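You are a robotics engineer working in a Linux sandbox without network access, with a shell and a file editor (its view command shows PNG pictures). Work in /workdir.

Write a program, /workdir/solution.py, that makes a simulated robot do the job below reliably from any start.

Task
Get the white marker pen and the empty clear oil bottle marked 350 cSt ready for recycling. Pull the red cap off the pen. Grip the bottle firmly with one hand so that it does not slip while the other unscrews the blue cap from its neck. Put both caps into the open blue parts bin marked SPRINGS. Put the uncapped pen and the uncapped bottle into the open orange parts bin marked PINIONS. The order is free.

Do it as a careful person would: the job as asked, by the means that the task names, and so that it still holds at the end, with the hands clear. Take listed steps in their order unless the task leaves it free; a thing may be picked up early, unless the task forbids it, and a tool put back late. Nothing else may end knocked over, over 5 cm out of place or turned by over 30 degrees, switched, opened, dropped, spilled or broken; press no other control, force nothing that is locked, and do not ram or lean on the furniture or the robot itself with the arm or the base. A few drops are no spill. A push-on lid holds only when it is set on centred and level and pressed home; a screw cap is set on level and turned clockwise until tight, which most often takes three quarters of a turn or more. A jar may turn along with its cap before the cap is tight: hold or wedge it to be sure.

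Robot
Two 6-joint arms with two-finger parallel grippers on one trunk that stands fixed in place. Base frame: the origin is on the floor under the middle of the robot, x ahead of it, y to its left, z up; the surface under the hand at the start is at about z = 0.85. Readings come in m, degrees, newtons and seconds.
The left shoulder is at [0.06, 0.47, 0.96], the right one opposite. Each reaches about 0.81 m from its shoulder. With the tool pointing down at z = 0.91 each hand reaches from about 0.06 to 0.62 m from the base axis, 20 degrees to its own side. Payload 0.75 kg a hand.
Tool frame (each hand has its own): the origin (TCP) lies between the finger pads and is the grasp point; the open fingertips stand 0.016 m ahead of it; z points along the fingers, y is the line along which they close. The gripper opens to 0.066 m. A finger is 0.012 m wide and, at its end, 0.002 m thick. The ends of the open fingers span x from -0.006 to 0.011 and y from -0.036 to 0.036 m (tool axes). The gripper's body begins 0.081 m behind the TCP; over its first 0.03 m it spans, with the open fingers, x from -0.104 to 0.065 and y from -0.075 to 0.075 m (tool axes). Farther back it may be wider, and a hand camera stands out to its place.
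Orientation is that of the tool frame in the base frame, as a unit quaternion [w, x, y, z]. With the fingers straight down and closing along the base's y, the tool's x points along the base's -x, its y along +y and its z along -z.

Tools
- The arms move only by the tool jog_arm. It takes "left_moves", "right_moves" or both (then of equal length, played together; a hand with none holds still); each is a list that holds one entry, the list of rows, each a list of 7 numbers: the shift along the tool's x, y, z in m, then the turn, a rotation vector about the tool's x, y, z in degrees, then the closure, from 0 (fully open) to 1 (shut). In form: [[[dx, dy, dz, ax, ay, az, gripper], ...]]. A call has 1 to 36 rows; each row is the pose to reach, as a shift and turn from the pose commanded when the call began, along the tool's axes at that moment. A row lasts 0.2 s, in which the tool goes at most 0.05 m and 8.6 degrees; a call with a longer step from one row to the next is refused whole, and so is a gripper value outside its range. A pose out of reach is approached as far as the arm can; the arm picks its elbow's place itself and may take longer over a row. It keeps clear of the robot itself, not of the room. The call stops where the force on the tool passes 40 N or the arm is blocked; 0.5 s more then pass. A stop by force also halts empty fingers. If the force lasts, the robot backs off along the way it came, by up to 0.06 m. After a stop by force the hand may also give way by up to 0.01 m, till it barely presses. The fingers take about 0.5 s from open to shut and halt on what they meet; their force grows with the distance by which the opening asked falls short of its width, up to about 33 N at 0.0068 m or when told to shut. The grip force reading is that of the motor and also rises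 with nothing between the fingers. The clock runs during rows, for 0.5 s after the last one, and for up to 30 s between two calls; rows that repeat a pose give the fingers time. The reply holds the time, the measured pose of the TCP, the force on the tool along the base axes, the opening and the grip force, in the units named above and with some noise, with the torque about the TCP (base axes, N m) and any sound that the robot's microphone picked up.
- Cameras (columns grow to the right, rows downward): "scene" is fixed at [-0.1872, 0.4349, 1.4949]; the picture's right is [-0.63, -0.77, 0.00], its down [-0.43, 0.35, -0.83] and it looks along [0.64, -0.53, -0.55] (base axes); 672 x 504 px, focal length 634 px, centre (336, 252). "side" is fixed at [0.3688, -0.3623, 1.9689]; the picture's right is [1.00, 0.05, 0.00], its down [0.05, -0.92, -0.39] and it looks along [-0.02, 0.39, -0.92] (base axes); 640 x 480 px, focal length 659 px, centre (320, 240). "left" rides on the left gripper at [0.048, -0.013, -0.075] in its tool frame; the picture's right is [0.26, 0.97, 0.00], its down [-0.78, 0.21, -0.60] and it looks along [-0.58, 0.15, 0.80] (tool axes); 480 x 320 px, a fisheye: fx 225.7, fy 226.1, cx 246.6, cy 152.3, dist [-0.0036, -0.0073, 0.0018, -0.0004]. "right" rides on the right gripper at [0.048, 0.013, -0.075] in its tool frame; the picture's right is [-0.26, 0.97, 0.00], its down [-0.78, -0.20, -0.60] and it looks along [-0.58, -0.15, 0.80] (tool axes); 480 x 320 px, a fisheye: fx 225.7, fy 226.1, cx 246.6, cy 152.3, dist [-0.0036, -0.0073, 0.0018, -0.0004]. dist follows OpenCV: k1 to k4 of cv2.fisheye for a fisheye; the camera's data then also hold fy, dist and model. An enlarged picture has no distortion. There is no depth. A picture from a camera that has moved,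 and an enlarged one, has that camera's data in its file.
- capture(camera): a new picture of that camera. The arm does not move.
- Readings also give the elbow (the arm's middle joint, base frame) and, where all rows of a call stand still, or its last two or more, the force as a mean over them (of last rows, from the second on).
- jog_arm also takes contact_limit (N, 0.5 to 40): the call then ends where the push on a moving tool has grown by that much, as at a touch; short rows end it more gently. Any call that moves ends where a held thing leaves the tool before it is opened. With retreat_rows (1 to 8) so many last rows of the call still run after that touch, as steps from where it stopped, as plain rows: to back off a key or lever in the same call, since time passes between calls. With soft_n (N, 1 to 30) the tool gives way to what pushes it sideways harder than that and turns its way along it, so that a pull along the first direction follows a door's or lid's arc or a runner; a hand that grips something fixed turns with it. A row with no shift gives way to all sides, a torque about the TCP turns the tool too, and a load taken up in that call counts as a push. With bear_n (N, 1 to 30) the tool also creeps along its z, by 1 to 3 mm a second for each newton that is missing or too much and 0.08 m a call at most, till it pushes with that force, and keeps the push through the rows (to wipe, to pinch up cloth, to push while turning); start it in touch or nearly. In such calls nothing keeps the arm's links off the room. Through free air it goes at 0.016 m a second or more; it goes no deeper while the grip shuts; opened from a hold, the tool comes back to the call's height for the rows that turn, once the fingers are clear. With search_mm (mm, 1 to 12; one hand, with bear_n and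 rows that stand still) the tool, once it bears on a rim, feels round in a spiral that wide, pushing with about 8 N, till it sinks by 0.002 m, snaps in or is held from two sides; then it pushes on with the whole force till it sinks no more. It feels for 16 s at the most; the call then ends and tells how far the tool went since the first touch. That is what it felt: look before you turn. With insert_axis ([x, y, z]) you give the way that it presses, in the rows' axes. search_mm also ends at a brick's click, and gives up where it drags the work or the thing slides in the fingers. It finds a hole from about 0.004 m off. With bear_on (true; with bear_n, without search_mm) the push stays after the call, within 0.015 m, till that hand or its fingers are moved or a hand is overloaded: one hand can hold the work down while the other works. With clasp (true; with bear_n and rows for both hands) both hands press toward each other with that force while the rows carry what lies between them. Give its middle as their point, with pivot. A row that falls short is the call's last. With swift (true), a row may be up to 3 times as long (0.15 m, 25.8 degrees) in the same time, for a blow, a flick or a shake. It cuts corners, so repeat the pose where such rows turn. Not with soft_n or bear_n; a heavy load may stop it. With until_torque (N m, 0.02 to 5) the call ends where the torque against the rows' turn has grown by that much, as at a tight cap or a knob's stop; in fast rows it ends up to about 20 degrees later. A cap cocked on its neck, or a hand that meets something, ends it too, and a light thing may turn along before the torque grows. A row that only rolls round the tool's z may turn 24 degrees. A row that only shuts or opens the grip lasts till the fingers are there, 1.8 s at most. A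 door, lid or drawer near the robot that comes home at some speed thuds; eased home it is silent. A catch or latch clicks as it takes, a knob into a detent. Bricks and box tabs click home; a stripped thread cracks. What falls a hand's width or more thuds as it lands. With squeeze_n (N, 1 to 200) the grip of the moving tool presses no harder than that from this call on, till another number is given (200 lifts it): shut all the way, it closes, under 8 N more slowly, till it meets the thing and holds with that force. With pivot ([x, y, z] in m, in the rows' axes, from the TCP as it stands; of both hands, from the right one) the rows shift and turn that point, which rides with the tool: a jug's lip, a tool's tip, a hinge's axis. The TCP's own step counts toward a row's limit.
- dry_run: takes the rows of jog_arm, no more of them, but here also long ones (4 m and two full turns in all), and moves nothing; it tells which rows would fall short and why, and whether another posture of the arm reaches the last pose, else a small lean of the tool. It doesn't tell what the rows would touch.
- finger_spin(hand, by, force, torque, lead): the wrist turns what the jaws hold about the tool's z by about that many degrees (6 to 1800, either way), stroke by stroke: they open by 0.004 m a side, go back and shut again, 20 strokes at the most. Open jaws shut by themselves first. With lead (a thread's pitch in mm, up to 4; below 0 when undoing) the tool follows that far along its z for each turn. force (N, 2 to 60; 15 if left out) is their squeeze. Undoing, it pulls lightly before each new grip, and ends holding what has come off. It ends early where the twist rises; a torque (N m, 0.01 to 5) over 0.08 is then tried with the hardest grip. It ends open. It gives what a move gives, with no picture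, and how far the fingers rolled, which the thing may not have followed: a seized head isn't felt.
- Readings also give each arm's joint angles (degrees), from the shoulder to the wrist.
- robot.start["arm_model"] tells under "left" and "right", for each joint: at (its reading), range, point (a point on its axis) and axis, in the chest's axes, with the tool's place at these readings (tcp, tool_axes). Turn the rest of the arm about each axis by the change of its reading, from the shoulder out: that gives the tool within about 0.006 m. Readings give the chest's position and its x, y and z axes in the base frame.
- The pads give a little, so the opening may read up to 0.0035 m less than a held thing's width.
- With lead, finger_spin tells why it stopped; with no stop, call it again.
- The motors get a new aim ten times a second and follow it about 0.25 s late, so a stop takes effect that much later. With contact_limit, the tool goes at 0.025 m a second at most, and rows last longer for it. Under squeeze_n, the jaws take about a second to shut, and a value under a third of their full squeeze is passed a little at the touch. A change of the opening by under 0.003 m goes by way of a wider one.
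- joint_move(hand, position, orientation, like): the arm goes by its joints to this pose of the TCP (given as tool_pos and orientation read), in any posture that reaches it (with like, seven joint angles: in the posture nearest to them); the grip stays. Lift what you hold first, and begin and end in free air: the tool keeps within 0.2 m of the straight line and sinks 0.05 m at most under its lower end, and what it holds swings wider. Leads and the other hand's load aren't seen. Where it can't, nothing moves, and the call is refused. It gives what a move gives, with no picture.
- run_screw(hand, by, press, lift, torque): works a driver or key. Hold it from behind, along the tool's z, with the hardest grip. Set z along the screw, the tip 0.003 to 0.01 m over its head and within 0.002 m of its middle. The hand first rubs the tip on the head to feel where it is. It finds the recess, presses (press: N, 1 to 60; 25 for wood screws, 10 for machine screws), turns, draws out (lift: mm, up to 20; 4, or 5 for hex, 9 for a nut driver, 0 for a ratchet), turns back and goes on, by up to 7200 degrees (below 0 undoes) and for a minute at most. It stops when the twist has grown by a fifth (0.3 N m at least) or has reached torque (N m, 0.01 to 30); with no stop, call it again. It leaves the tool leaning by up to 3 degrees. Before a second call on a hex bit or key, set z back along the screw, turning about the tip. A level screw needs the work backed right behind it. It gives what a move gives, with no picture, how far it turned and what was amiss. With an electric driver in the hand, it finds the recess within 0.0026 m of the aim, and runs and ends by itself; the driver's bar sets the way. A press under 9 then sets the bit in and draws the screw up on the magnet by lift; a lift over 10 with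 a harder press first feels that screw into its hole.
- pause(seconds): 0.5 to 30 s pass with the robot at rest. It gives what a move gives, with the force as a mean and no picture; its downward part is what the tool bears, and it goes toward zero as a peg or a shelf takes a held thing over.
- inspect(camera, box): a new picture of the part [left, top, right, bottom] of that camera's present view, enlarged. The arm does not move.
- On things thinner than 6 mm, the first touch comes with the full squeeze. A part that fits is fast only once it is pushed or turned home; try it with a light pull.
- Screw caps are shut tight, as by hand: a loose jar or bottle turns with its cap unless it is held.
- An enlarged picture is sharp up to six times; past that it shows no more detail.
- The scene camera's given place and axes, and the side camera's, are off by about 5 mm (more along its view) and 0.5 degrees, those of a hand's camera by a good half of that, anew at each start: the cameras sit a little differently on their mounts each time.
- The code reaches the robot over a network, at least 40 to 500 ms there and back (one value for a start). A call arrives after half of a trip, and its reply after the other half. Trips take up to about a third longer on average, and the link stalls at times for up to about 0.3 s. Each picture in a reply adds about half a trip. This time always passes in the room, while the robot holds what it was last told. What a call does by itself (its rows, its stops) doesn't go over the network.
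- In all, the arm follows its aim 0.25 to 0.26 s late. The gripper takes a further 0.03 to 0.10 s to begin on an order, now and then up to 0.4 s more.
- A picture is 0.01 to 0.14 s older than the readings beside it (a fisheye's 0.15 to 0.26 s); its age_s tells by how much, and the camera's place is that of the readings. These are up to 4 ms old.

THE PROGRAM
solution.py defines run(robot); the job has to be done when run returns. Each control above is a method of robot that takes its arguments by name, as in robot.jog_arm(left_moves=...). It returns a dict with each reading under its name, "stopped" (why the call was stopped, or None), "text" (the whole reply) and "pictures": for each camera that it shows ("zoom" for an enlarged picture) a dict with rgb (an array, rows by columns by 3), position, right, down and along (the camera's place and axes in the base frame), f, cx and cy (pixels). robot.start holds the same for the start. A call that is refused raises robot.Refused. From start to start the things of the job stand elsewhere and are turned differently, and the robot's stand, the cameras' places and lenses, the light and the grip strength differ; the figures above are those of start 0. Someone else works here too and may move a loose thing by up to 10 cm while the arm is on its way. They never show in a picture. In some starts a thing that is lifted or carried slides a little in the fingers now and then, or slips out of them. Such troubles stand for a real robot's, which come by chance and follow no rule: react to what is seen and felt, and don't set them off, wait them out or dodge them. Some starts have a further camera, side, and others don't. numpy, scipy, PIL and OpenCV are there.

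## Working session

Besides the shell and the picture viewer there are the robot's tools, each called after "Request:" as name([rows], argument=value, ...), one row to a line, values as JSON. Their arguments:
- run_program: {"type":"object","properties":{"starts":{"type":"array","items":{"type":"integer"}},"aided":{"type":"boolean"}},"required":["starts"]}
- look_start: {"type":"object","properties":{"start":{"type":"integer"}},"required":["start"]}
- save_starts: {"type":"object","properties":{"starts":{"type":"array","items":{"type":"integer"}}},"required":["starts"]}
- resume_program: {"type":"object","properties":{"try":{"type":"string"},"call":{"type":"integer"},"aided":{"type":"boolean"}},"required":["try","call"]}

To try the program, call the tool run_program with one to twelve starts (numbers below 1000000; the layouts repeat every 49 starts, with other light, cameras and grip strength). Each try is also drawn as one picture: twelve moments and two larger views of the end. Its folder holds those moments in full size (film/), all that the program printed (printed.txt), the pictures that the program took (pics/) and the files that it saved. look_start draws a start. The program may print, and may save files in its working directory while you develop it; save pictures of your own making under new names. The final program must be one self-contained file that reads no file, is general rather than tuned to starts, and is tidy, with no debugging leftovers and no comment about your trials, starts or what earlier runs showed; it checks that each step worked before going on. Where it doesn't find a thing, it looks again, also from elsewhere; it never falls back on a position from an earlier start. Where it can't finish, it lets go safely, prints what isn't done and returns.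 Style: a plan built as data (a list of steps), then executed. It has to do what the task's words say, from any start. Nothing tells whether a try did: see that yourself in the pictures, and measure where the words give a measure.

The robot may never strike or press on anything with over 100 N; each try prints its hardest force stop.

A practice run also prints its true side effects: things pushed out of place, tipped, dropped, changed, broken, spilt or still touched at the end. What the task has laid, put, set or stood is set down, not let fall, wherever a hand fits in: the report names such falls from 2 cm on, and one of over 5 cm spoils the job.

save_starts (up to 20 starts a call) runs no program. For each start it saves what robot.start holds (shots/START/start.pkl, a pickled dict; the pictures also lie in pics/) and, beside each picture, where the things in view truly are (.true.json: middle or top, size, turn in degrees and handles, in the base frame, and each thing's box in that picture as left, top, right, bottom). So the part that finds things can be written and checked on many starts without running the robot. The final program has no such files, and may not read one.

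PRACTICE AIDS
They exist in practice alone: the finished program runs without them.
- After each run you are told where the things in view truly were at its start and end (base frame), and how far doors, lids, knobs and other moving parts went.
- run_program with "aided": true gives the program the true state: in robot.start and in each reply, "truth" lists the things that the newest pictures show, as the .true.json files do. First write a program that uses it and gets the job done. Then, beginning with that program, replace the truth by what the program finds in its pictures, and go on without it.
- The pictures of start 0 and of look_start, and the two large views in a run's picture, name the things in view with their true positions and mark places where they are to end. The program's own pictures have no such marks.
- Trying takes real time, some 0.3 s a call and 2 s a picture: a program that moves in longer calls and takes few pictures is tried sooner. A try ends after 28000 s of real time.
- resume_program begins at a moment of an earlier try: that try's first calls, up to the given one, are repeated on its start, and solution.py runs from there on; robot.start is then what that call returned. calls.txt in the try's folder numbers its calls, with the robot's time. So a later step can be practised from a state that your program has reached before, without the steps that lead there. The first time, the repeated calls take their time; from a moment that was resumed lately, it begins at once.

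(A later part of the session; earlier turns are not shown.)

View /tmp/m.png

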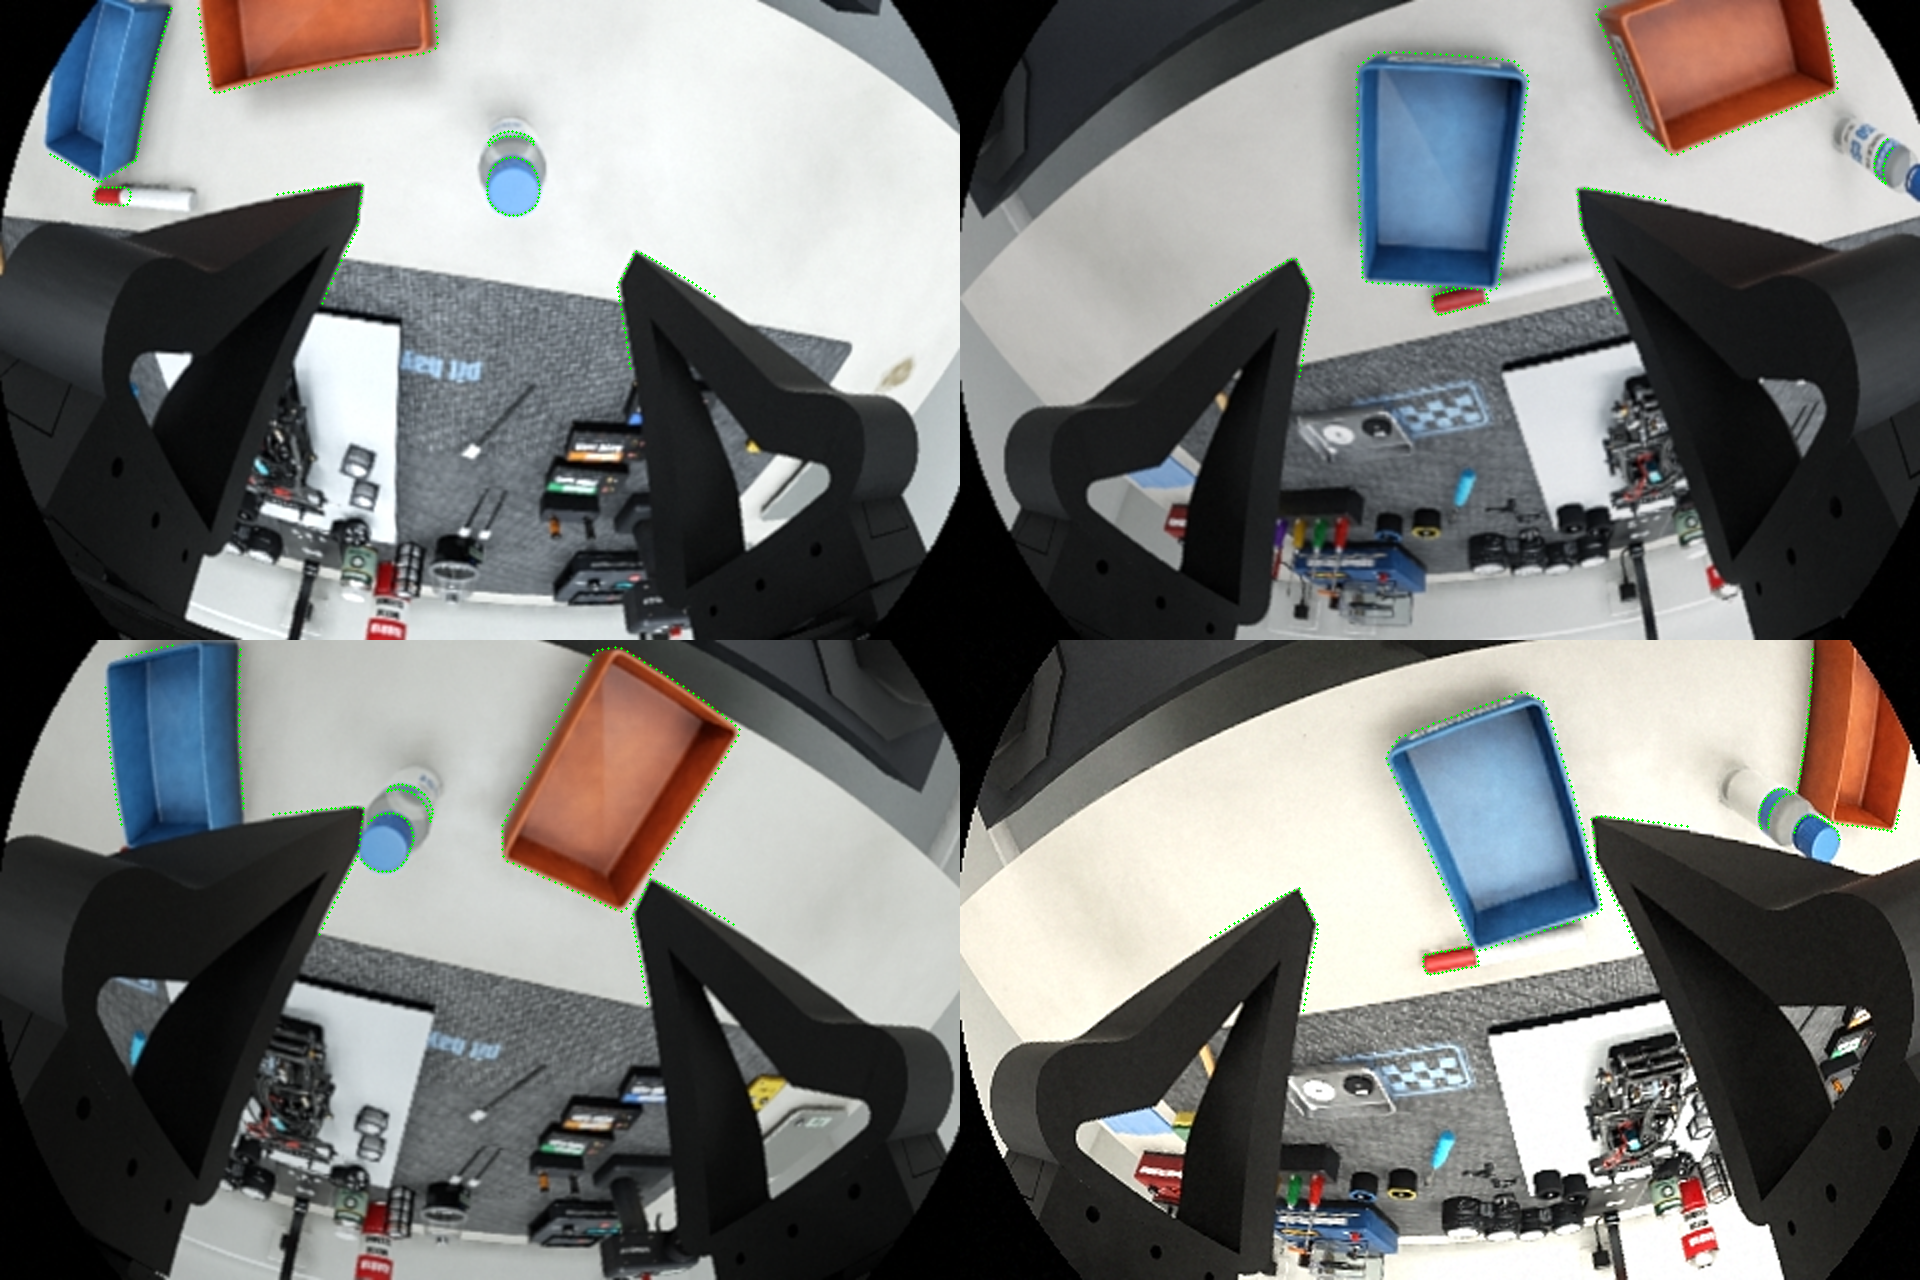

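```bash
cd /workdir && ls -la . src dev && cat src/a_geometry.py
```

```text
.:
total 56
drwxr-xr-x  8 agent agent 4096 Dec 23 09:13 .
drwxr-xr-x 22 root  root  4096 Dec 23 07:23 ..
-rw-r--r--  1 agent agent  239 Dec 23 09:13 build.py
-rw-r--r--  1 agent agent 1079 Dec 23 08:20 chk.py
drwxr-xr-x  3 agent agent 4096 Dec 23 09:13 dev
-rw-r--r--  1 agent agent  240 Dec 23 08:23 m.py
-rw-r--r--  1 agent agent  665 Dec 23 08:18 mont.py
drwxr-xr-x  2 agent agent 4096 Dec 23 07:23 pics
drwxr-xr-x  7 agent agent 4096 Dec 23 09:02 runs
drwxr-xr-x 51 agent agent 4096 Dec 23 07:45 shots
-rw-r--r--  1 agent agent 1023 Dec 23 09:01 solution.py
drwxr-xr-x  2 agent agent 4096 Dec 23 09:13 src
drwxr-xr-x  3 agent agent 4096 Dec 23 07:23 start0
-rw-r--r--  1 agent agent  810 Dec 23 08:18 survey.py

dev:
total 92
drwxr-xr-x 3 agent agent  4096 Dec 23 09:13 .
drwxr-xr-x 8 agent agent  4096 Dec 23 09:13 ..
drwxr-xr-x 2 agent agent  4096 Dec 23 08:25 __pycache__
-rw-r--r-- 1 agent agent  1381 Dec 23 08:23 binshape.py
-rw-r--r-- 1 agent agent  1294 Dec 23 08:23 col.py
-rw-r--r-- 1 agent agent  1885 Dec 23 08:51 errfit.py
-rw-r--r-- 1 agent agent  2279 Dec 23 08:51 errfit2.py
-rw-r--r-- 1 agent agent  1204 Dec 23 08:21 exp.py
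-rw-r--r-- 1 agent agent  1329 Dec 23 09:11 fric.py
-rw-r--r-- 1 agent agent  1093 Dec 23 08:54 handshape.py
-rw-r--r-- 1 agent agent  2722 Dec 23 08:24 kin.py
-rw-r--r-- 1 agent agent 31010 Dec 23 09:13 main.py
-rw-r--r-- 1 agent agent   560 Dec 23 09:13 t1.py
-rw-r--r-- 1 agent agent   776 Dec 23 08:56 tips.py
-rw-r--r-- 1 agent agent  1441 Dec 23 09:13 tools.py
-rw-r--r-- 1 agent agent  3157 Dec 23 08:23 vis.py

src:
total 44
drwxr-xr-x 2 agent agent  4096 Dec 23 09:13 .
drwxr-xr-x 8 agent agent  4096 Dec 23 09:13 ..
-rw-r--r-- 1 agent agent 12357 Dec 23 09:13 a_geometry.py
-rw-r--r-- 1 agent agent  7001 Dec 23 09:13 b_vision.py
-rw-r--r-- 1 agent agent 11653 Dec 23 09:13 c_world.py
"""Uncap a marker pen and an oil bottle and sort the four parts into two bins.

The pictures feed one estimate that holds the places of the things together
with the errors of the arms' joints and of the cameras.  Grasps, two-handed
poses, set-downs and the ways between them are chosen against that estimate.
Units are metres and radians, in the base frame unless said otherwise.
"""
import itertools
from collections import namedtuple

import cv2
import numpy as np
from scipy.spatial import ConvexHull
from scipy.spatial.transform import Rotation

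TABLE = 0.85
HANDS = ("left", "right")
X, Y, Z = np.eye(3)
DEG = np.pi / 180


# ---------------------------------------------------------------- geometry

def norm(v):
    return np.linalg.norm(v, axis=-1)


def unit(v):
    return v / (norm(v)[..., None] + 1e-12)


def turn(vector):
    """Rotation matrix of a rotation vector."""
    return cv2.Rodrigues(np.asarray(vector, float))[0]


def turn_of(matrix):
    return Rotation.from_matrix(matrix).as_rotvec()


def heading(angle):
    return np.array([np.cos(angle), np.sin(angle), 0.0])


def axes(z, x=None):
    """Axes with the given z, and with x as near as can be to the given one."""
    z = unit(np.asarray(z, float))
    if x is None:
        x = np.eye(3)[np.argmin(abs(z))]
    x = unit(x - z * (x @ z))
    return np.column_stack([x, np.cross(z, x), z])


class Pose:
    """A place and axes.  pose(points) maps points, a @ b chains two poses."""

    def __init__(self, p=(0, 0, 0), R=np.eye(3)):
        self.p, self.R = np.array(p, float), np.array(R, float)

    def __call__(self, points):
        return np.asarray(points) @ self.R.T + self.p

    def __matmul__(self, other):
        return Pose(self(other.p), self.R @ other.R)

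    def inverse(self):
        return Pose(-self.p @ self.R, self.R.T)

    def local(self, points):
        return (np.asarray(points) - self.p) @ self.R

    def shifted(self, by):
        return Pose(self.p + by, self.R)

    def toward(self, other, share):
        return Pose(self.p + share * (other.p - self.p),
                    self.R @ turn(share * turn_of(self.R.T @ other.R)))

    def apart(self, other):
        """Distance and angle to another pose."""
        return norm(other.p - self.p), norm(turn_of(self.R.T @ other.R))

    def twists(self):
        """Motions (velocity at the origin, spin) along and about the own axes."""
        spin = np.vstack([np.cross(self.p, self.R.T).T, self.R])
        return np.hstack([np.vstack([self.R, np.zeros((3, 3))]), spin])


class Solid:
    """The convex hull of some points."""

    def __init__(self, points):
        self.points = np.asarray(points, float)
        self.planes = np.unique(ConvexHull(self.points).equations.round(6), axis=0)

    def distance(self, points):
        """A lower bound of each point's distance, below 0 inside."""
        return (points @ self.planes[:, :3].T + self.planes[:, 3]).max(axis=-1)

    def hides(self, eye, points, margin):
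        """Which points lie behind the solid, grown by margin, as seen from eye."""
        rate = (points - eye) @ self.planes[:, :3].T
        rate[abs(rate) < 1e-9] = 1e-9
        cut = (margin - self.planes[:, :3] @ eye - self.planes[:, 3]) / rate
        enter = np.where(rate < 0, cut, 0).max(axis=1).clip(0)
        leave = np.where(rate > 0, cut, np.inf).min(axis=1)
        return enter < np.minimum(leave, 1 - 0.002 / norm(points - eye))


def box(xs, ys, zs):
    return np.array(list(itertools.product(xs, ys, zs)), float)


def rings(*profile, count=12):
    """Points of a body of revolution about z, from (radius, z) pairs."""
    a = np.arange(count) * 2 * np.pi / count
    return np.vstack([np.column_stack([r * np.cos(a), r * np.sin(a), np.full(count, z)])
                      for r, z in profile])


def rounded_box(half_x, half_y, radius, zs):
    a = np.linspace(0, np.pi / 2, 5)
    corner = np.column_stack([half_x - radius * (1 - np.cos(a)), half_y - radius * (1 - np.sin(a))])
    return np.array([[sx * x, sy * y, z] for x, y in corner
                     for sx in (-1, 1) for sy in (-1, 1) for z in zs])


def filled(points, spacing):
    """The points, and more along the edges of their convex hull."""
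    edges = {tuple(sorted(pair)) for face in ConvexHull(points).simplices
             for pair in itertools.combinations(face, 2)}
    lines = [np.linspace(points[i], points[j], int(norm(points[i] - points[j]) / spacing) + 2)
             for i, j in edges]
    lines = np.vstack(lines)
    return lines[np.unique((lines / spacing).round(), axis=0, return_index=True)[1]]


# ------------------------------------------------------------------- robot

JOINTS = [0, 1, 3, 4, 5, 6]
OPEN = 0.066
TIP = 0.016


class Arm:
    """Kinematics of one arm: waist, shoulder, elbow and a three-joint wrist."""

    def __init__(self, model, chest):
        points = np.array(model["point"]) + chest
        self.shoulder = points[1]
        self.upper, self.fore = norm(points[3] - points[1]), norm(points[5] - points[3])
        self.hand = norm(np.array(model["tcp"]) + chest - points[5])
        self.sign = np.sign(model["axis"][0][2])
        self.low, self.high = np.array(model["range"])[JOINTS].T * DEG
        between = np.arccos(unit(points[3] - points[1]) @ unit(points[5] - points[3]))
        self.bend = model["at"][3] * DEG - between

    def chain(self, q):
        """The tool's pose, and a point on and the axis of each joint."""
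        waist = turn(Z * self.sign * q[0])
        elbow = self.shoulder + waist @ turn(Y * (q[1] + self.bend))[:, 2] * self.upper
        fore = waist @ turn(Y * (q[1] + q[2])) @ turn(Z * self.sign * q[3])
        wrist = elbow + fore[:, 2] * self.fore
        R = fore @ turn(Y * q[4]) @ turn(Z * self.sign * q[5])
        points = np.array([self.shoulder, self.shoulder, elbow, wrist, wrist, wrist])
        spins = np.array([self.sign * Z, waist[:, 1], waist[:, 1],
                          self.sign * fore[:, 2], fore[:, 1], self.sign * R[:, 2]])
        return Pose(wrist + R[:, 2] * self.hand, R), points, spins

    def pose(self, q):
        return self.chain(q)[0]

    def angles(self, pose):
        """Joint angles for a pose (elbow up, wrist bent forward), limits aside."""
        d = pose.p - self.hand * pose.R[:, 2] - self.shoulder
        cosine = (d @ d - self.upper ** 2 - self.fore ** 2) / (2 * self.upper * self.fore)
        fold = np.arccos(np.clip(cosine, -1, 1))
        swing = np.arctan2(d[1], d[0])
        lean = np.arctan2(norm(d[:2]), d[2]) - np.arctan2(
            self.fore * np.sin(fold), self.upper + self.fore * np.cos(fold))
        W = (turn(Z * swing) @ turn(Y * (lean + fold))).T @ pose.R
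        return np.array([self.sign * swing, lean - self.bend, fold + self.bend,
                         self.sign * np.arctan2(W[1, 2], W[0, 2]),
                         np.arccos(np.clip(W[2, 2], -1, 1)),
                         self.sign * np.arctan2(W[2, 1], -W[2, 0])])

    def slack(self, q):
        """How far the posture is from joint limits, full stretch and a straight wrist."""
        return min((q - self.low).min() - 7 * DEG, (self.high - q).min() - 7 * DEG,
                   q[2] - self.bend - 22 * DEG, 150 * DEG - q[2], q[4] - 18 * DEG,
                   150 * DEG - abs(q[3]))


def finger_section(side, behind, inner, outer, xs):
    return box(xs, [side * inner, side * outer], [TIP - behind])


def finger_solids(side):
    """The wedge and the base of a finger, with the jaws shut."""
    end = finger_section(side, 0.0, 0.0, 0.002, (-0.003, 0.008))
    waist = finger_section(side, 0.043, 0.0033, 0.021, (-0.0175, 0.018))
    knuckle = finger_section(side, 0.066, 0.005, 0.027, (-0.027, 0.026))
    root = finger_section(side, 0.088, 0.0065, 0.027, (-0.02, 0.02))
    return Solid(np.vstack([end, waist])), Solid(np.vstack([waist, knuckle, root]))


FINGERS = {side: finger_solids(side) for side in (-1, 1)}
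HOUSING = [(-0.103, -0.093), (-0.115, -0.117), (-0.072, -0.138), (-0.06, -0.112)]
PALM = [Solid(points) for points in (
    box((-0.02, 0.02), (-0.076, 0.076), (-0.072, -0.098)),
    np.vstack([box((-0.034, 0.034), (-0.03, 0.03), (-0.093, -0.099)),
               box((-0.02, 0.02), (-0.076, 0.076), (-0.093, -0.099))]),
    np.array([[x, y, z] for x, z in HOUSING for y in (-0.025, 0.025)]),
    box((-0.07, -0.03), (-0.018, 0.018), (-0.11, -0.135)),
    box((-0.038, 0.02), (-0.02, 0.02), (-0.084, -0.134)),
    rings((0.03, -0.126), (0.042, -0.135), (0.042, -0.16), (0.036, -0.225), count=8))]
LENS = {hand: Solid(np.array([[x, side * y, z] for y in (0.002, 0.026) for x, z in (
    (0.02, -0.083), (0.02, -0.09), (0.054, -0.091), (0.066, -0.081), (0.057, -0.068))]))
    for hand, side in zip(HANDS, (-1, 1))}
LINK = Solid(rings((0.034, -0.02), (0.034, 0.33), count=8))


def hand_solids(hand, pose, opening):
    """(solid, pose) pairs of a hand: the two wedges first, the hand's camera last."""
    jaws = {side: pose @ Pose(Y * side * opening / 2) for side in FINGERS}
    return ([(FINGERS[side][k], jaws[side]) for k in (0, 1) for side in FINGERS]
            + [(solid, pose) for solid in PALM + [LENS[hand]]])


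def link_solids(arm, q):
    shoulder, _, elbow, wrist = arm.chain(q)[1][:4]
    return [(LINK, Pose(a, axes(b - a))) for a, b in ((shoulder, elbow), (elbow, wrist))]


# ------------------------------------------------------------------ things

# A coloured piece of a thing.  A band is a label's stripe, seen on its near side only.
Patch = namedtuple("Patch", "colour points band", defaults=[False])

BIN_HALF = np.array([0.0475, 0.075, 0.025])
BIN_WALL = 0.003
PEN_RADIUS = 0.0085
BOTTLE_RADIUS = 0.0183

BIN_SHELL = rounded_box(*BIN_HALF[:2], 0.0045, (-BIN_HALF[2], BIN_HALF[2]))
BIN_WALLS = [box((s * BIN_HALF[0], s * (BIN_HALF[0] - BIN_WALL)), (-BIN_HALF[1], BIN_HALF[1]),
                 (-BIN_HALF[2], BIN_HALF[2])) for s in (-1, 1)]
BIN_WALLS += [box((-BIN_HALF[0], BIN_HALF[0]), (s * BIN_HALF[1], s * (BIN_HALF[1] - BIN_WALL)),
                  (-BIN_HALF[2], BIN_HALF[2])) for s in (-1, 1)]
BARREL = ((PEN_RADIUS, -0.059), (PEN_RADIUS, 0.031))
NIB = ((0.007, 0.031), (0.002, 0.059))
RED_CAP = ((PEN_RADIUS, -0.022), (PEN_RADIUS, 0.0205), (0.007, 0.022))
FLASK = ((BOTTLE_RADIUS, -0.055), (BOTTLE_RADIUS, 0.028), (0.011, 0.037))
NECK = ((0.011, 0.037), (0.01, 0.055))
STRIPE = ((BOTTLE_RADIUS, 0.005), (BOTTLE_RADIUS, 0.016))
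COLLAR = ((0.0115, 0.037), (0.0115, 0.04))
BLUE_CAP = ((0.013, -0.008), (0.013, 0.007), (0.012, 0.008))


class Thing:
    """A thing of the job.  Its pose is in the frame of the hand that holds it, if any.

    The z axis of a round thing runs along it, toward its cap or closed end.
    """

    def __init__(self, name, shapes, patches, cap=None, seat=0.0):
        self.name, self.cap, self.seat = name, cap, seat
        self.own_solids, self.own_patches = [Solid(s) for s in shapes], patches
        self.pose, self.holder = None, None

    def solids(self):
        seated = [(s, Pose(Z * self.seat)) for s in self.cap.own_solids] if self.cap else []
        return [(s, Pose()) for s in self.own_solids] + seated

    def points(self):
        return np.vstack([place(solid.points) for solid, place in self.solids()])

    def patches(self):
        """What shows in colour; a seated cap merges with a collar of its own colour."""
        if not self.cap:
            return self.own_patches
        top = self.cap.own_patches[0]
        collars = [p.points for p in self.own_patches if p.colour == top.colour == "blue" and not p.band]
        return ([Patch(top.colour, np.vstack([top.points + Z * self.seat] + collars))]
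                + [p for p in self.own_patches if p.band])


def make_things():
    def smooth(profile):
        return rings(*profile, count=32)

    red = Thing("red cap", [rings(*RED_CAP)], [Patch("red", smooth(RED_CAP))])
    blue = Thing("blue cap", [rings(*BLUE_CAP)], [Patch("blue", smooth(BLUE_CAP))])
    return {thing.name: thing for thing in (
        Thing("blue bin", BIN_WALLS, [Patch("blue", BIN_SHELL)]),
        Thing("orange bin", BIN_WALLS, [Patch("orange", BIN_SHELL)]),
        Thing("pen", [rings(*BARREL), rings(*NIB)], [], red, 0.053),
        Thing("bottle", [rings(*FLASK), rings(*NECK)],
              [Patch("blue", smooth(STRIPE), True), Patch("blue", smooth(COLLAR))], blue, 0.05),
        red, blue)}
```

```bash
cd /workdir && cat src/b_vision.py && cat src/c_world.py
```

```text
# ---------------------------------------------------------------- pictures

HUES = {"red": (-18, 8.5), "orange": (8.5, 30), "blue": (197, 232)}


def sample(image, pixels):
    flat = pixels.reshape(len(pixels), -1, 2).astype(np.float32)
    values = cv2.remap(image, flat, None, cv2.INTER_LINEAR, borderMode=cv2.BORDER_REPLICATE)
    return values.reshape(pixels.shape[:-1] + image.shape[2:])


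def picture_pose(picture):
    R = np.column_stack([picture["right"], picture["down"], picture["along"]])
    return Pose(picture["position"], Rotation.from_matrix(R).as_matrix())


class View:
    """One picture with its lens and colour maps; eye is the camera's estimated pose."""

    def __init__(self, camera, picture):
        self.camera = camera
        self.given = self.eye = picture_pose(picture)
        self.f = np.array([picture["f"], picture.get("fy", picture["f"])])
        self.centre = np.array([picture["cx"], picture["cy"]]) - 0.5
        self.dist = picture["dist"] if picture.get("model") == "fisheye" else None
        self.rgb = np.asarray(picture["rgb"], np.float32)
        self.size = np.array(self.rgb.shape[1::-1])
        r, g, b = self.rgb.transpose(2, 0, 1)
        self.grey = (r + g + b) / 3
        self.chroma = np.dstack([r - g, b - (r + g) / 2])
        hue = (cv2.cvtColor(self.rgb / 255, cv2.COLOR_RGB2HSV)[..., 0] + 60) % 360 - 60
        vivid = np.ptp(self.rgb, axis=2) / (self.rgb.max(axis=2) + 40)
        self.masks = {colour: ((hue > low) & (hue <= high)
                               & (vivid > (0.17 if colour == "blue" else 0.27))).astype(np.float32)
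                      for colour, (low, high) in HUES.items()}

    def bent(self, angle):
        return 1 + sum(k * angle ** (2 * i + 2) for i, k in enumerate(self.dist))

    def project(self, points):
        d = self.eye.local(points)
        if self.dist is None:
            return self.centre + self.f * d[..., :2] / d[..., 2:].clip(1e-3)
        angle = np.arctan2(norm(d[..., :2]), d[..., 2])
        return self.centre + self.f * unit(d[..., :2]) * (angle * self.bent(angle))[..., None]

    def ray(self, pixel):
        m = (np.asarray(pixel) - self.centre) / self.f
        if self.dist is None:
            return self.eye.R @ unit(np.append(m, 1))
        angle = norm(m) / self.bent(norm(m) / self.bent(norm(m)))
        return self.eye.R @ np.append(unit(m) * np.sin(angle), np.cos(angle))

    def at_height(self, pixel, height):
        ray = self.ray(pixel)
        return self.eye.p + ray * (height - self.eye.p[2]) / min(ray[2], -1e-3)

    def scale(self, point):
        """Pixels per metre at a point."""
        return self.f[0] / norm(point - self.eye.p)

    def shows(self, points):
        pixels = self.project(points)
        return (((pixels > 2) & (pixels < self.size - 3)).all(axis=-1)
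                & (unit(self.eye.local(points))[..., 2] > 0.5))

    def gradient(self, points, normals):
        """Pixels along each normal per metre that its point moves."""
        base = self.project(points)
        return np.column_stack([((self.project(points + 1e-4 * e) - base) * normals).sum(axis=1)
                                for e in (X, Y, Z)]) / 1e-4

    def outline(self, points, band=False):
        """Points along the border of a patch, and the border's outward normals in the picture."""
        if band:
            starts, ends = self.band_border(points)
        else:
            d = (points - self.eye.p) @ axes(points.mean(axis=0) - self.eye.p)
            flat = (1000 * d[:, :2] / d[:, 2:].clip(1e-3)).astype(np.float32)
            starts = points[cv2.convexHull(flat, returnPoints=False).ravel()]
            ends = np.roll(starts, -1, axis=0)
        lengths = norm(self.project(ends) - self.project(starts)) + 1e-6
        total = np.cumsum(lengths)
        count = int(np.clip(total[-1] / 2, 24, 120))
        along = (np.arange(count) + 0.5) * total[-1] / count
        k = np.searchsorted(total, along)
        border = ends[k] + (starts[k] - ends[k]) * ((total[k] - along) / lengths[k])[:, None]
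        pixels = self.project(border)
        tangents = unit(self.project(border + 1e-3 * (ends[k] - starts[k])) - pixels)
        normals = tangents[:, ::-1] * [1, -1]
        return border, normals * np.sign(((pixels - pixels.mean(axis=0)) * normals).sum())

    def band_border(self, points):
        lower, upper = np.split(points, 2)
        facing = (unit(lower - lower.mean(axis=0)) * unit(self.eye.p - lower)).sum(axis=1)
        width = max(2, int((facing > 0.12).sum()) // 2)
        near = (np.argmax(facing) + np.arange(-width, width + 1)) % len(lower)
        loop = np.vstack([lower[near], upper[near[::-1]]])
        return loop, np.roll(loop, -1, axis=0)

    def edges(self, colour, pixels, normals, reach):
        """Where along each normal the colour ends, and whether it does so within reach."""
        steps = np.arange(-reach - 2.5, reach + 2.6, 0.5)
        track = pixels[:, None] + normals[:, None] * steps[:, None]
        if colour == "finger":
            tone = sample(self.grey, track)[..., None]
            inner, outer = tone[:, :-10, 0], tone[:, 10:, 0]
            fall = np.where((inner < 130) & (outer > 1.5 * inner + 35), (outer - inner) / 80, 0)
        else:
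            tone, mask = sample(self.chroma, track), sample(self.masks[colour], track)
            fall = (mask[:, 1:-9] + mask[:, 3:-7] - mask[:, 7:-3] - mask[:, 9:-1]) / 2
        middle = steps[5:-5]
        best = np.argmax(fall * (1 - 0.2 * (middle / reach) ** 2), axis=1)
        rows = np.arange(len(pixels))[:, None]
        slope = norm(tone[:, 2:] - tone[:, :-2])[rows, best[:, None] + np.arange(9)]
        slope = (slope - 0.4 * slope.max(axis=1, keepdims=True)).clip(0)
        offset = middle[best] + slope @ np.arange(-2, 2.1, 0.5) / (slope.sum(axis=1) + 1e-9)
        return offset, fall[rows[:, 0], best] > 0.55

    def match(self, colour, pixels, normals, radius):
        """The shift within radius at which a border best encloses the colour, and its score."""
        girth = max(1.2, 0.012 * norm(np.diff(pixels, axis=0)).sum())
        stride = max(1.0, radius / 12)
        grid = np.arange(-int(radius / stride), int(radius / stride) + 1) * stride
        shifts = np.array([s for s in itertools.product(grid, grid) if np.hypot(*s) <= radius])
        girth = max(girth, 0.7 * stride)
        inside = sample(self.masks[colour], shifts[:, None] + pixels - girth * normals)
        outside = sample(self.masks[colour], shifts[:, None] + pixels + 1.3 * girth * normals)
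        score = inside.mean(axis=1) - 0.7 * outside.mean(axis=1)
        best = np.argmax(score - 0.05 * norm(shifts) / max(radius, 1))
        return shifts[best], score[best]

    def blobs(self, colour):
        """Centre and area of each region of a colour."""
        _, _, stats, centres = cv2.connectedComponentsWithStats(self.masks[colour].astype(np.uint8))
        return [(c, s[4]) for c, s in zip(centres[1:], stats[1:]) if s[4] >= 8]


# ---------------------------------------------------------------- estimate

JOINT_ERROR = np.array([1.2, 0.5, 0.5, 1.8, 3.0, 2.2]) * DEG
JOINT_DRIFT = np.array([0.15, 0.12, 0.12, 0.3, 0.3, 0.3]) * DEG


def spread(shift, angle):
    """Variances of a pose from its deviations in metres and degrees."""
    return np.diag(np.concatenate([np.ones(3) * shift, np.ones(3) * angle * DEG]) ** 2)


class World:
    """A Kalman filter over joint errors, camera mounts and the poses of the things."""

    def __init__(self, start):
        chest = np.array(start["chest position"])
        self.arms = {h: Arm(start["arm_model"][h], chest) for h in HANDS}
        self.things = make_things()
        self.cameras = [c for c in start["pictures"] if c not in HANDS]
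        self.mounts = {}
        for h in HANDS:
            model = start["arm_model"][h]
            tool = Pose(np.array(model["tcp"]) + chest, axes(*np.array(model["tool_axes"])[[2, 0]]))
            self.mounts[h] = tool.inverse() @ picture_pose(start["pictures"][h])
        priors = {h + " joints": np.diag(JOINT_ERROR ** 2) for h in HANDS}
        priors.update({h: spread(0.0025, 0.3) for h in HANDS})
        priors.update({c: spread(np.array([0.005, 0.005, 0.012]), 0.5) for c in self.cameras})
        self.errors = {name: np.zeros(6) for name in priors}
        priors.update({name: spread(0.1, 10) for name in self.things})
        self.slots = {name: slice(6 * k, 6 * k + 6) for k, name in enumerate(priors)}
        self.P = np.zeros((6 * len(priors), 6 * len(priors)))
        for name, prior in priors.items():
            self.P[self.slots[name], self.slots[name]] = prior
        self.q, self.opening = {}, {}
        self.front, self.back = 0.0, 1.0
        self.read(start)

    def read(self, reply):
        for h in HANDS:
            if h + "_tool_pos" in reply:
                w, x, y, z = reply[h + "_orientation"]
                self.set_tool(h, Pose(reply[h + "_tool_pos"], Rotation.from_quat([x, y, z, w]).as_matrix()))
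                self.opening[h] = reply[h + "_gripper_width"]

    def set_tool(self, hand, pose):
        q = self.arms[hand].angles(pose)
        moved = min(1.0, abs(q - self.q.get(hand, q)).max() / (30 * DEG))
        self.loosen(hand + " joints", np.diag(JOINT_DRIFT ** 2) * moved)
        self.q[hand] = q

    def loosen(self, name, variance):
        self.P[self.slots[name], self.slots[name]] += variance

    def joints(self, hand):
        return self.q[hand] + self.errors[hand + " joints"]

    def tool(self, hand):
        return self.arms[hand].pose(self.joints(hand))

    def where(self, thing):
        return self.tool(thing.holder) @ thing.pose if thing.holder else thing.pose

    def known(self):
        return [thing for thing in self.things.values() if thing.pose is not None]

    def held(self, hand):
        return next((thing for thing in self.known() if thing.holder == hand), None)

    def put(self, thing, pose, variance, holder=None):
        """Start a thing's estimate anew; pose and variance are in the holder's axes."""
        slot = self.slots[thing.name]
        self.P[slot, :] = self.P[:, slot] = 0
        self.P[slot, slot] = variance
        thing.pose, thing.holder = pose, holder

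    def save(self):
        return ({name: e.copy() for name, e in self.errors.items()}, self.P.copy(),
                [(thing, thing.pose, thing.holder) for thing in self.things.values()])

    def restore(self, saved, step=None):
        """Go back to a saved state, changed by step."""
        errors, P, things = saved
        step = np.zeros(len(P)) if step is None else step
        self.errors = {name: e + step[self.slots[name]] for name, e in errors.items()}
        self.P = P.copy()
        for thing, pose, holder in things:
            d = step[self.slots[thing.name]]
            thing.pose = pose and Pose(pose.p + d[:3], turn(d[3:]) @ pose.R)
            thing.holder = holder

    def view(self, camera, picture):
        view = View(camera, picture)
        if camera in HANDS:
            self.set_tool(camera, view.given @ self.mounts[camera].inverse())
        self.aim(view)
        return view

    def aim(self, view):
        camera, error = view.camera, self.errors[view.camera]
        base = self.tool(camera) @ self.mounts[camera] if camera in HANDS else view.given
        view.eye = base @ Pose(error[:3], turn(error[3:]))

    def sway(self, hand=None, name=None, pose=None):
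        """How each unknown moves something that a hand carries, or that has a slot of its own."""
        twists = np.zeros((6, len(self.P)))
        if hand:
            _, points, spins = self.arms[hand].chain(self.joints(hand))
            twists[:, self.slots[hand + " joints"]] = np.hstack([np.cross(points, spins), spins]).T
        if name:
            twists[:, self.slots[name]] = pose.twists()
        return twists

    def jacobian(self, view, thing, points, normals):
        """Pixels along the normals per unit of each unknown; thing None means the own fingers."""
        hand = view.camera if view.camera in HANDS else None
        if thing is None:
            twists = self.sway(hand)
        else:
            R = self.tool(thing.holder).R if thing.holder else np.eye(3)
            twists = self.sway(thing.holder, thing.name, Pose(self.where(thing).p, R))
        g = view.gradient(points, normals)
        return np.hstack([g, np.cross(points, g)]) @ (twists - self.sway(hand, view.camera, view.eye))

    def screens(self, view, but=None):
        """(solid, pose, margin) of all that may hide something from a camera."""
        found = []
        for h in HANDS:
            solids = hand_solids(h, self.tool(h), self.opening[h])
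            if h == view.camera:
                found += [(s, pose, 0.001) for s, pose in solids[:-1]]
            else:
                found += [(s, pose, 0.003) for s, pose in solids + link_solids(self.arms[h], self.joints(h))]
        for thing in self.known():
            if thing is not but:
                pose = self.where(thing)
                found += [(s, pose @ place, 0.001) for s, place in thing.solids()]
        return found

    @staticmethod
    def in_sight(view, points, screens):
        seen = view.shows(points)
        for solid, pose, margin in screens:
            seen &= ~solid.hides(pose.local(view.eye.p), pose.local(points), margin)
        return seen

    def borders(self, view, thing, pose, screens):
        """Colour, border points, normals and share in sight of each patch of a thing."""
        for patch in thing.patches():
            points = pose(patch.points)
            if not view.shows(points).any():
                continue
            points, normals = view.outline(points, patch.band)
            seen = self.in_sight(view, points, screens)
            if seen.mean() > 0.25:
                yield patch.colour, points[seen], normals[seen], seen.mean()

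    def finger_borders(self, view):
        hand = view.camera
        tool = self.tool(hand)
        for solid, pose in hand_solids(hand, tool, self.opening[hand])[:2]:
            points, normals = view.outline(pose(solid.points))
            near_tip = tool.local(points)[:, 2] > TIP - 0.022
            yield "finger", points[near_tip], normals[near_tip], 1.0

    def search(self, view, thing, screens):
        """Shift of a thing's image from where it is expected, the match's score, share in sight."""
        pose = self.where(thing)
        borders = list(self.borders(view, thing, pose, screens))
        if not borders:
            return None, 0.0, 0.0
        colour = borders[0][0]
        points, normals = (np.vstack([b[k] for b in borders if b[0] == colour]) for k in (1, 2))
        H = self.jacobian(view, thing, np.tile(points.mean(axis=0), (2, 1)), np.eye(2))
        radius = 3 + 3.3 * np.sqrt(np.linalg.eigvalsh(H @ self.P @ H.T)[-1])
        shift, score = view.match(colour, view.project(points), normals, min(radius, 120))
        return shift, score, max(b[3] for b in borders)

    def observe(self, view, things=None):
        """Fit the estimate to a picture.  Gives the things seen, and those plainly not there."""
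        self.aim(view)
        starts, missing = {}, set()
        for thing in self.known() if things is None else things:
            shift, score, share = self.search(view, thing, self.screens(view, thing))
            if score > 0.35:
                starts[thing] = shift
            elif share > 0.6:
                missing.add(thing)
        saved = self.save()
        while True:
            support, surprise = self.fit(view, starts, saved)
            worst = min(support, key=support.get, default=None)
            if worst and support[worst] > 0.5 and max(surprise.values()) > 30:
                worst = max(surprise, key=surprise.get)
            elif not worst or support[worst] > 0.5:
                return set(starts), missing
            del starts[worst]
            missing.add(worst)

    def fit(self, view, starts, saved):
        """Iterated update from the edges of the things in starts.

        Gives for each the share of its border that lies on an edge, and how
        much its own measurements strained the estimate.
        """
        self.restore(saved)
        self.aim(view)
        prior, step = np.linalg.inv(saved[1]), np.zeros(len(self.P))
        own_fingers = view.camera in HANDS and not self.held(view.camera) and self.opening[view.camera] > 0.02
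        support, blocks = {}, {}
        for k, reach in enumerate((6, 5, 4, 3, 2, 2)):
            for thing in list(starts) + [None] * own_fingers:
                borders = (self.borders(view, thing, self.where(thing), self.screens(view, thing))
                           if thing else self.finger_borders(view))
                A, b, hits = np.zeros_like(prior), np.zeros(len(step)), []
                for colour, points, normals, share in borders:
                    shift = starts[thing] if thing and k == 0 else np.zeros(2)
                    scale = view.scale(points.mean(axis=0))
                    span = reach * max(1.0, scale / 1500)
                    offset, found = view.edges(colour, view.project(points) + shift, normals, span)
                    noise = 0.4 + 0.0002 * scale
                    hits.append(found & (abs(offset) < 3 * noise))
                    weight = found / (1 + (offset / max(1.5 * noise, 0.4 * span)) ** 2)
                    weight *= min(1.0, 14 * share / len(points)) / noise ** 2
                    H = self.jacobian(view, thing, points, normals)
                    target = offset + normals @ shift + H @ step
                    # All edges of a patch may lie a little inward or outward together.
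                    W = np.diag(weight) - np.outer(weight, weight) / (weight.sum() + 1 / (0.6 * noise) ** 2)
                    A += H.T @ W @ H
                    b += H.T @ W @ target
                blocks[thing] = A, b
                if thing:
                    support[thing] = np.concatenate(hits).mean() if hits else 0.0
            information = prior + sum(A for A, _ in blocks.values())
            pull = sum((b for _, b in blocks.values()), np.zeros(len(step)))
            step = np.linalg.solve(information, pull)
            self.restore(saved, step)
            self.aim(view)
        self.P = np.linalg.inv(information)
        self.P = (self.P + self.P.T) / 2
        surprise = {}
        for thing in starts:
            A, b = blocks[thing]
            change = step - np.linalg.solve(information - A, pull - b)
            surprise[thing] = change @ (information - A) @ change
        return support, surprise
```

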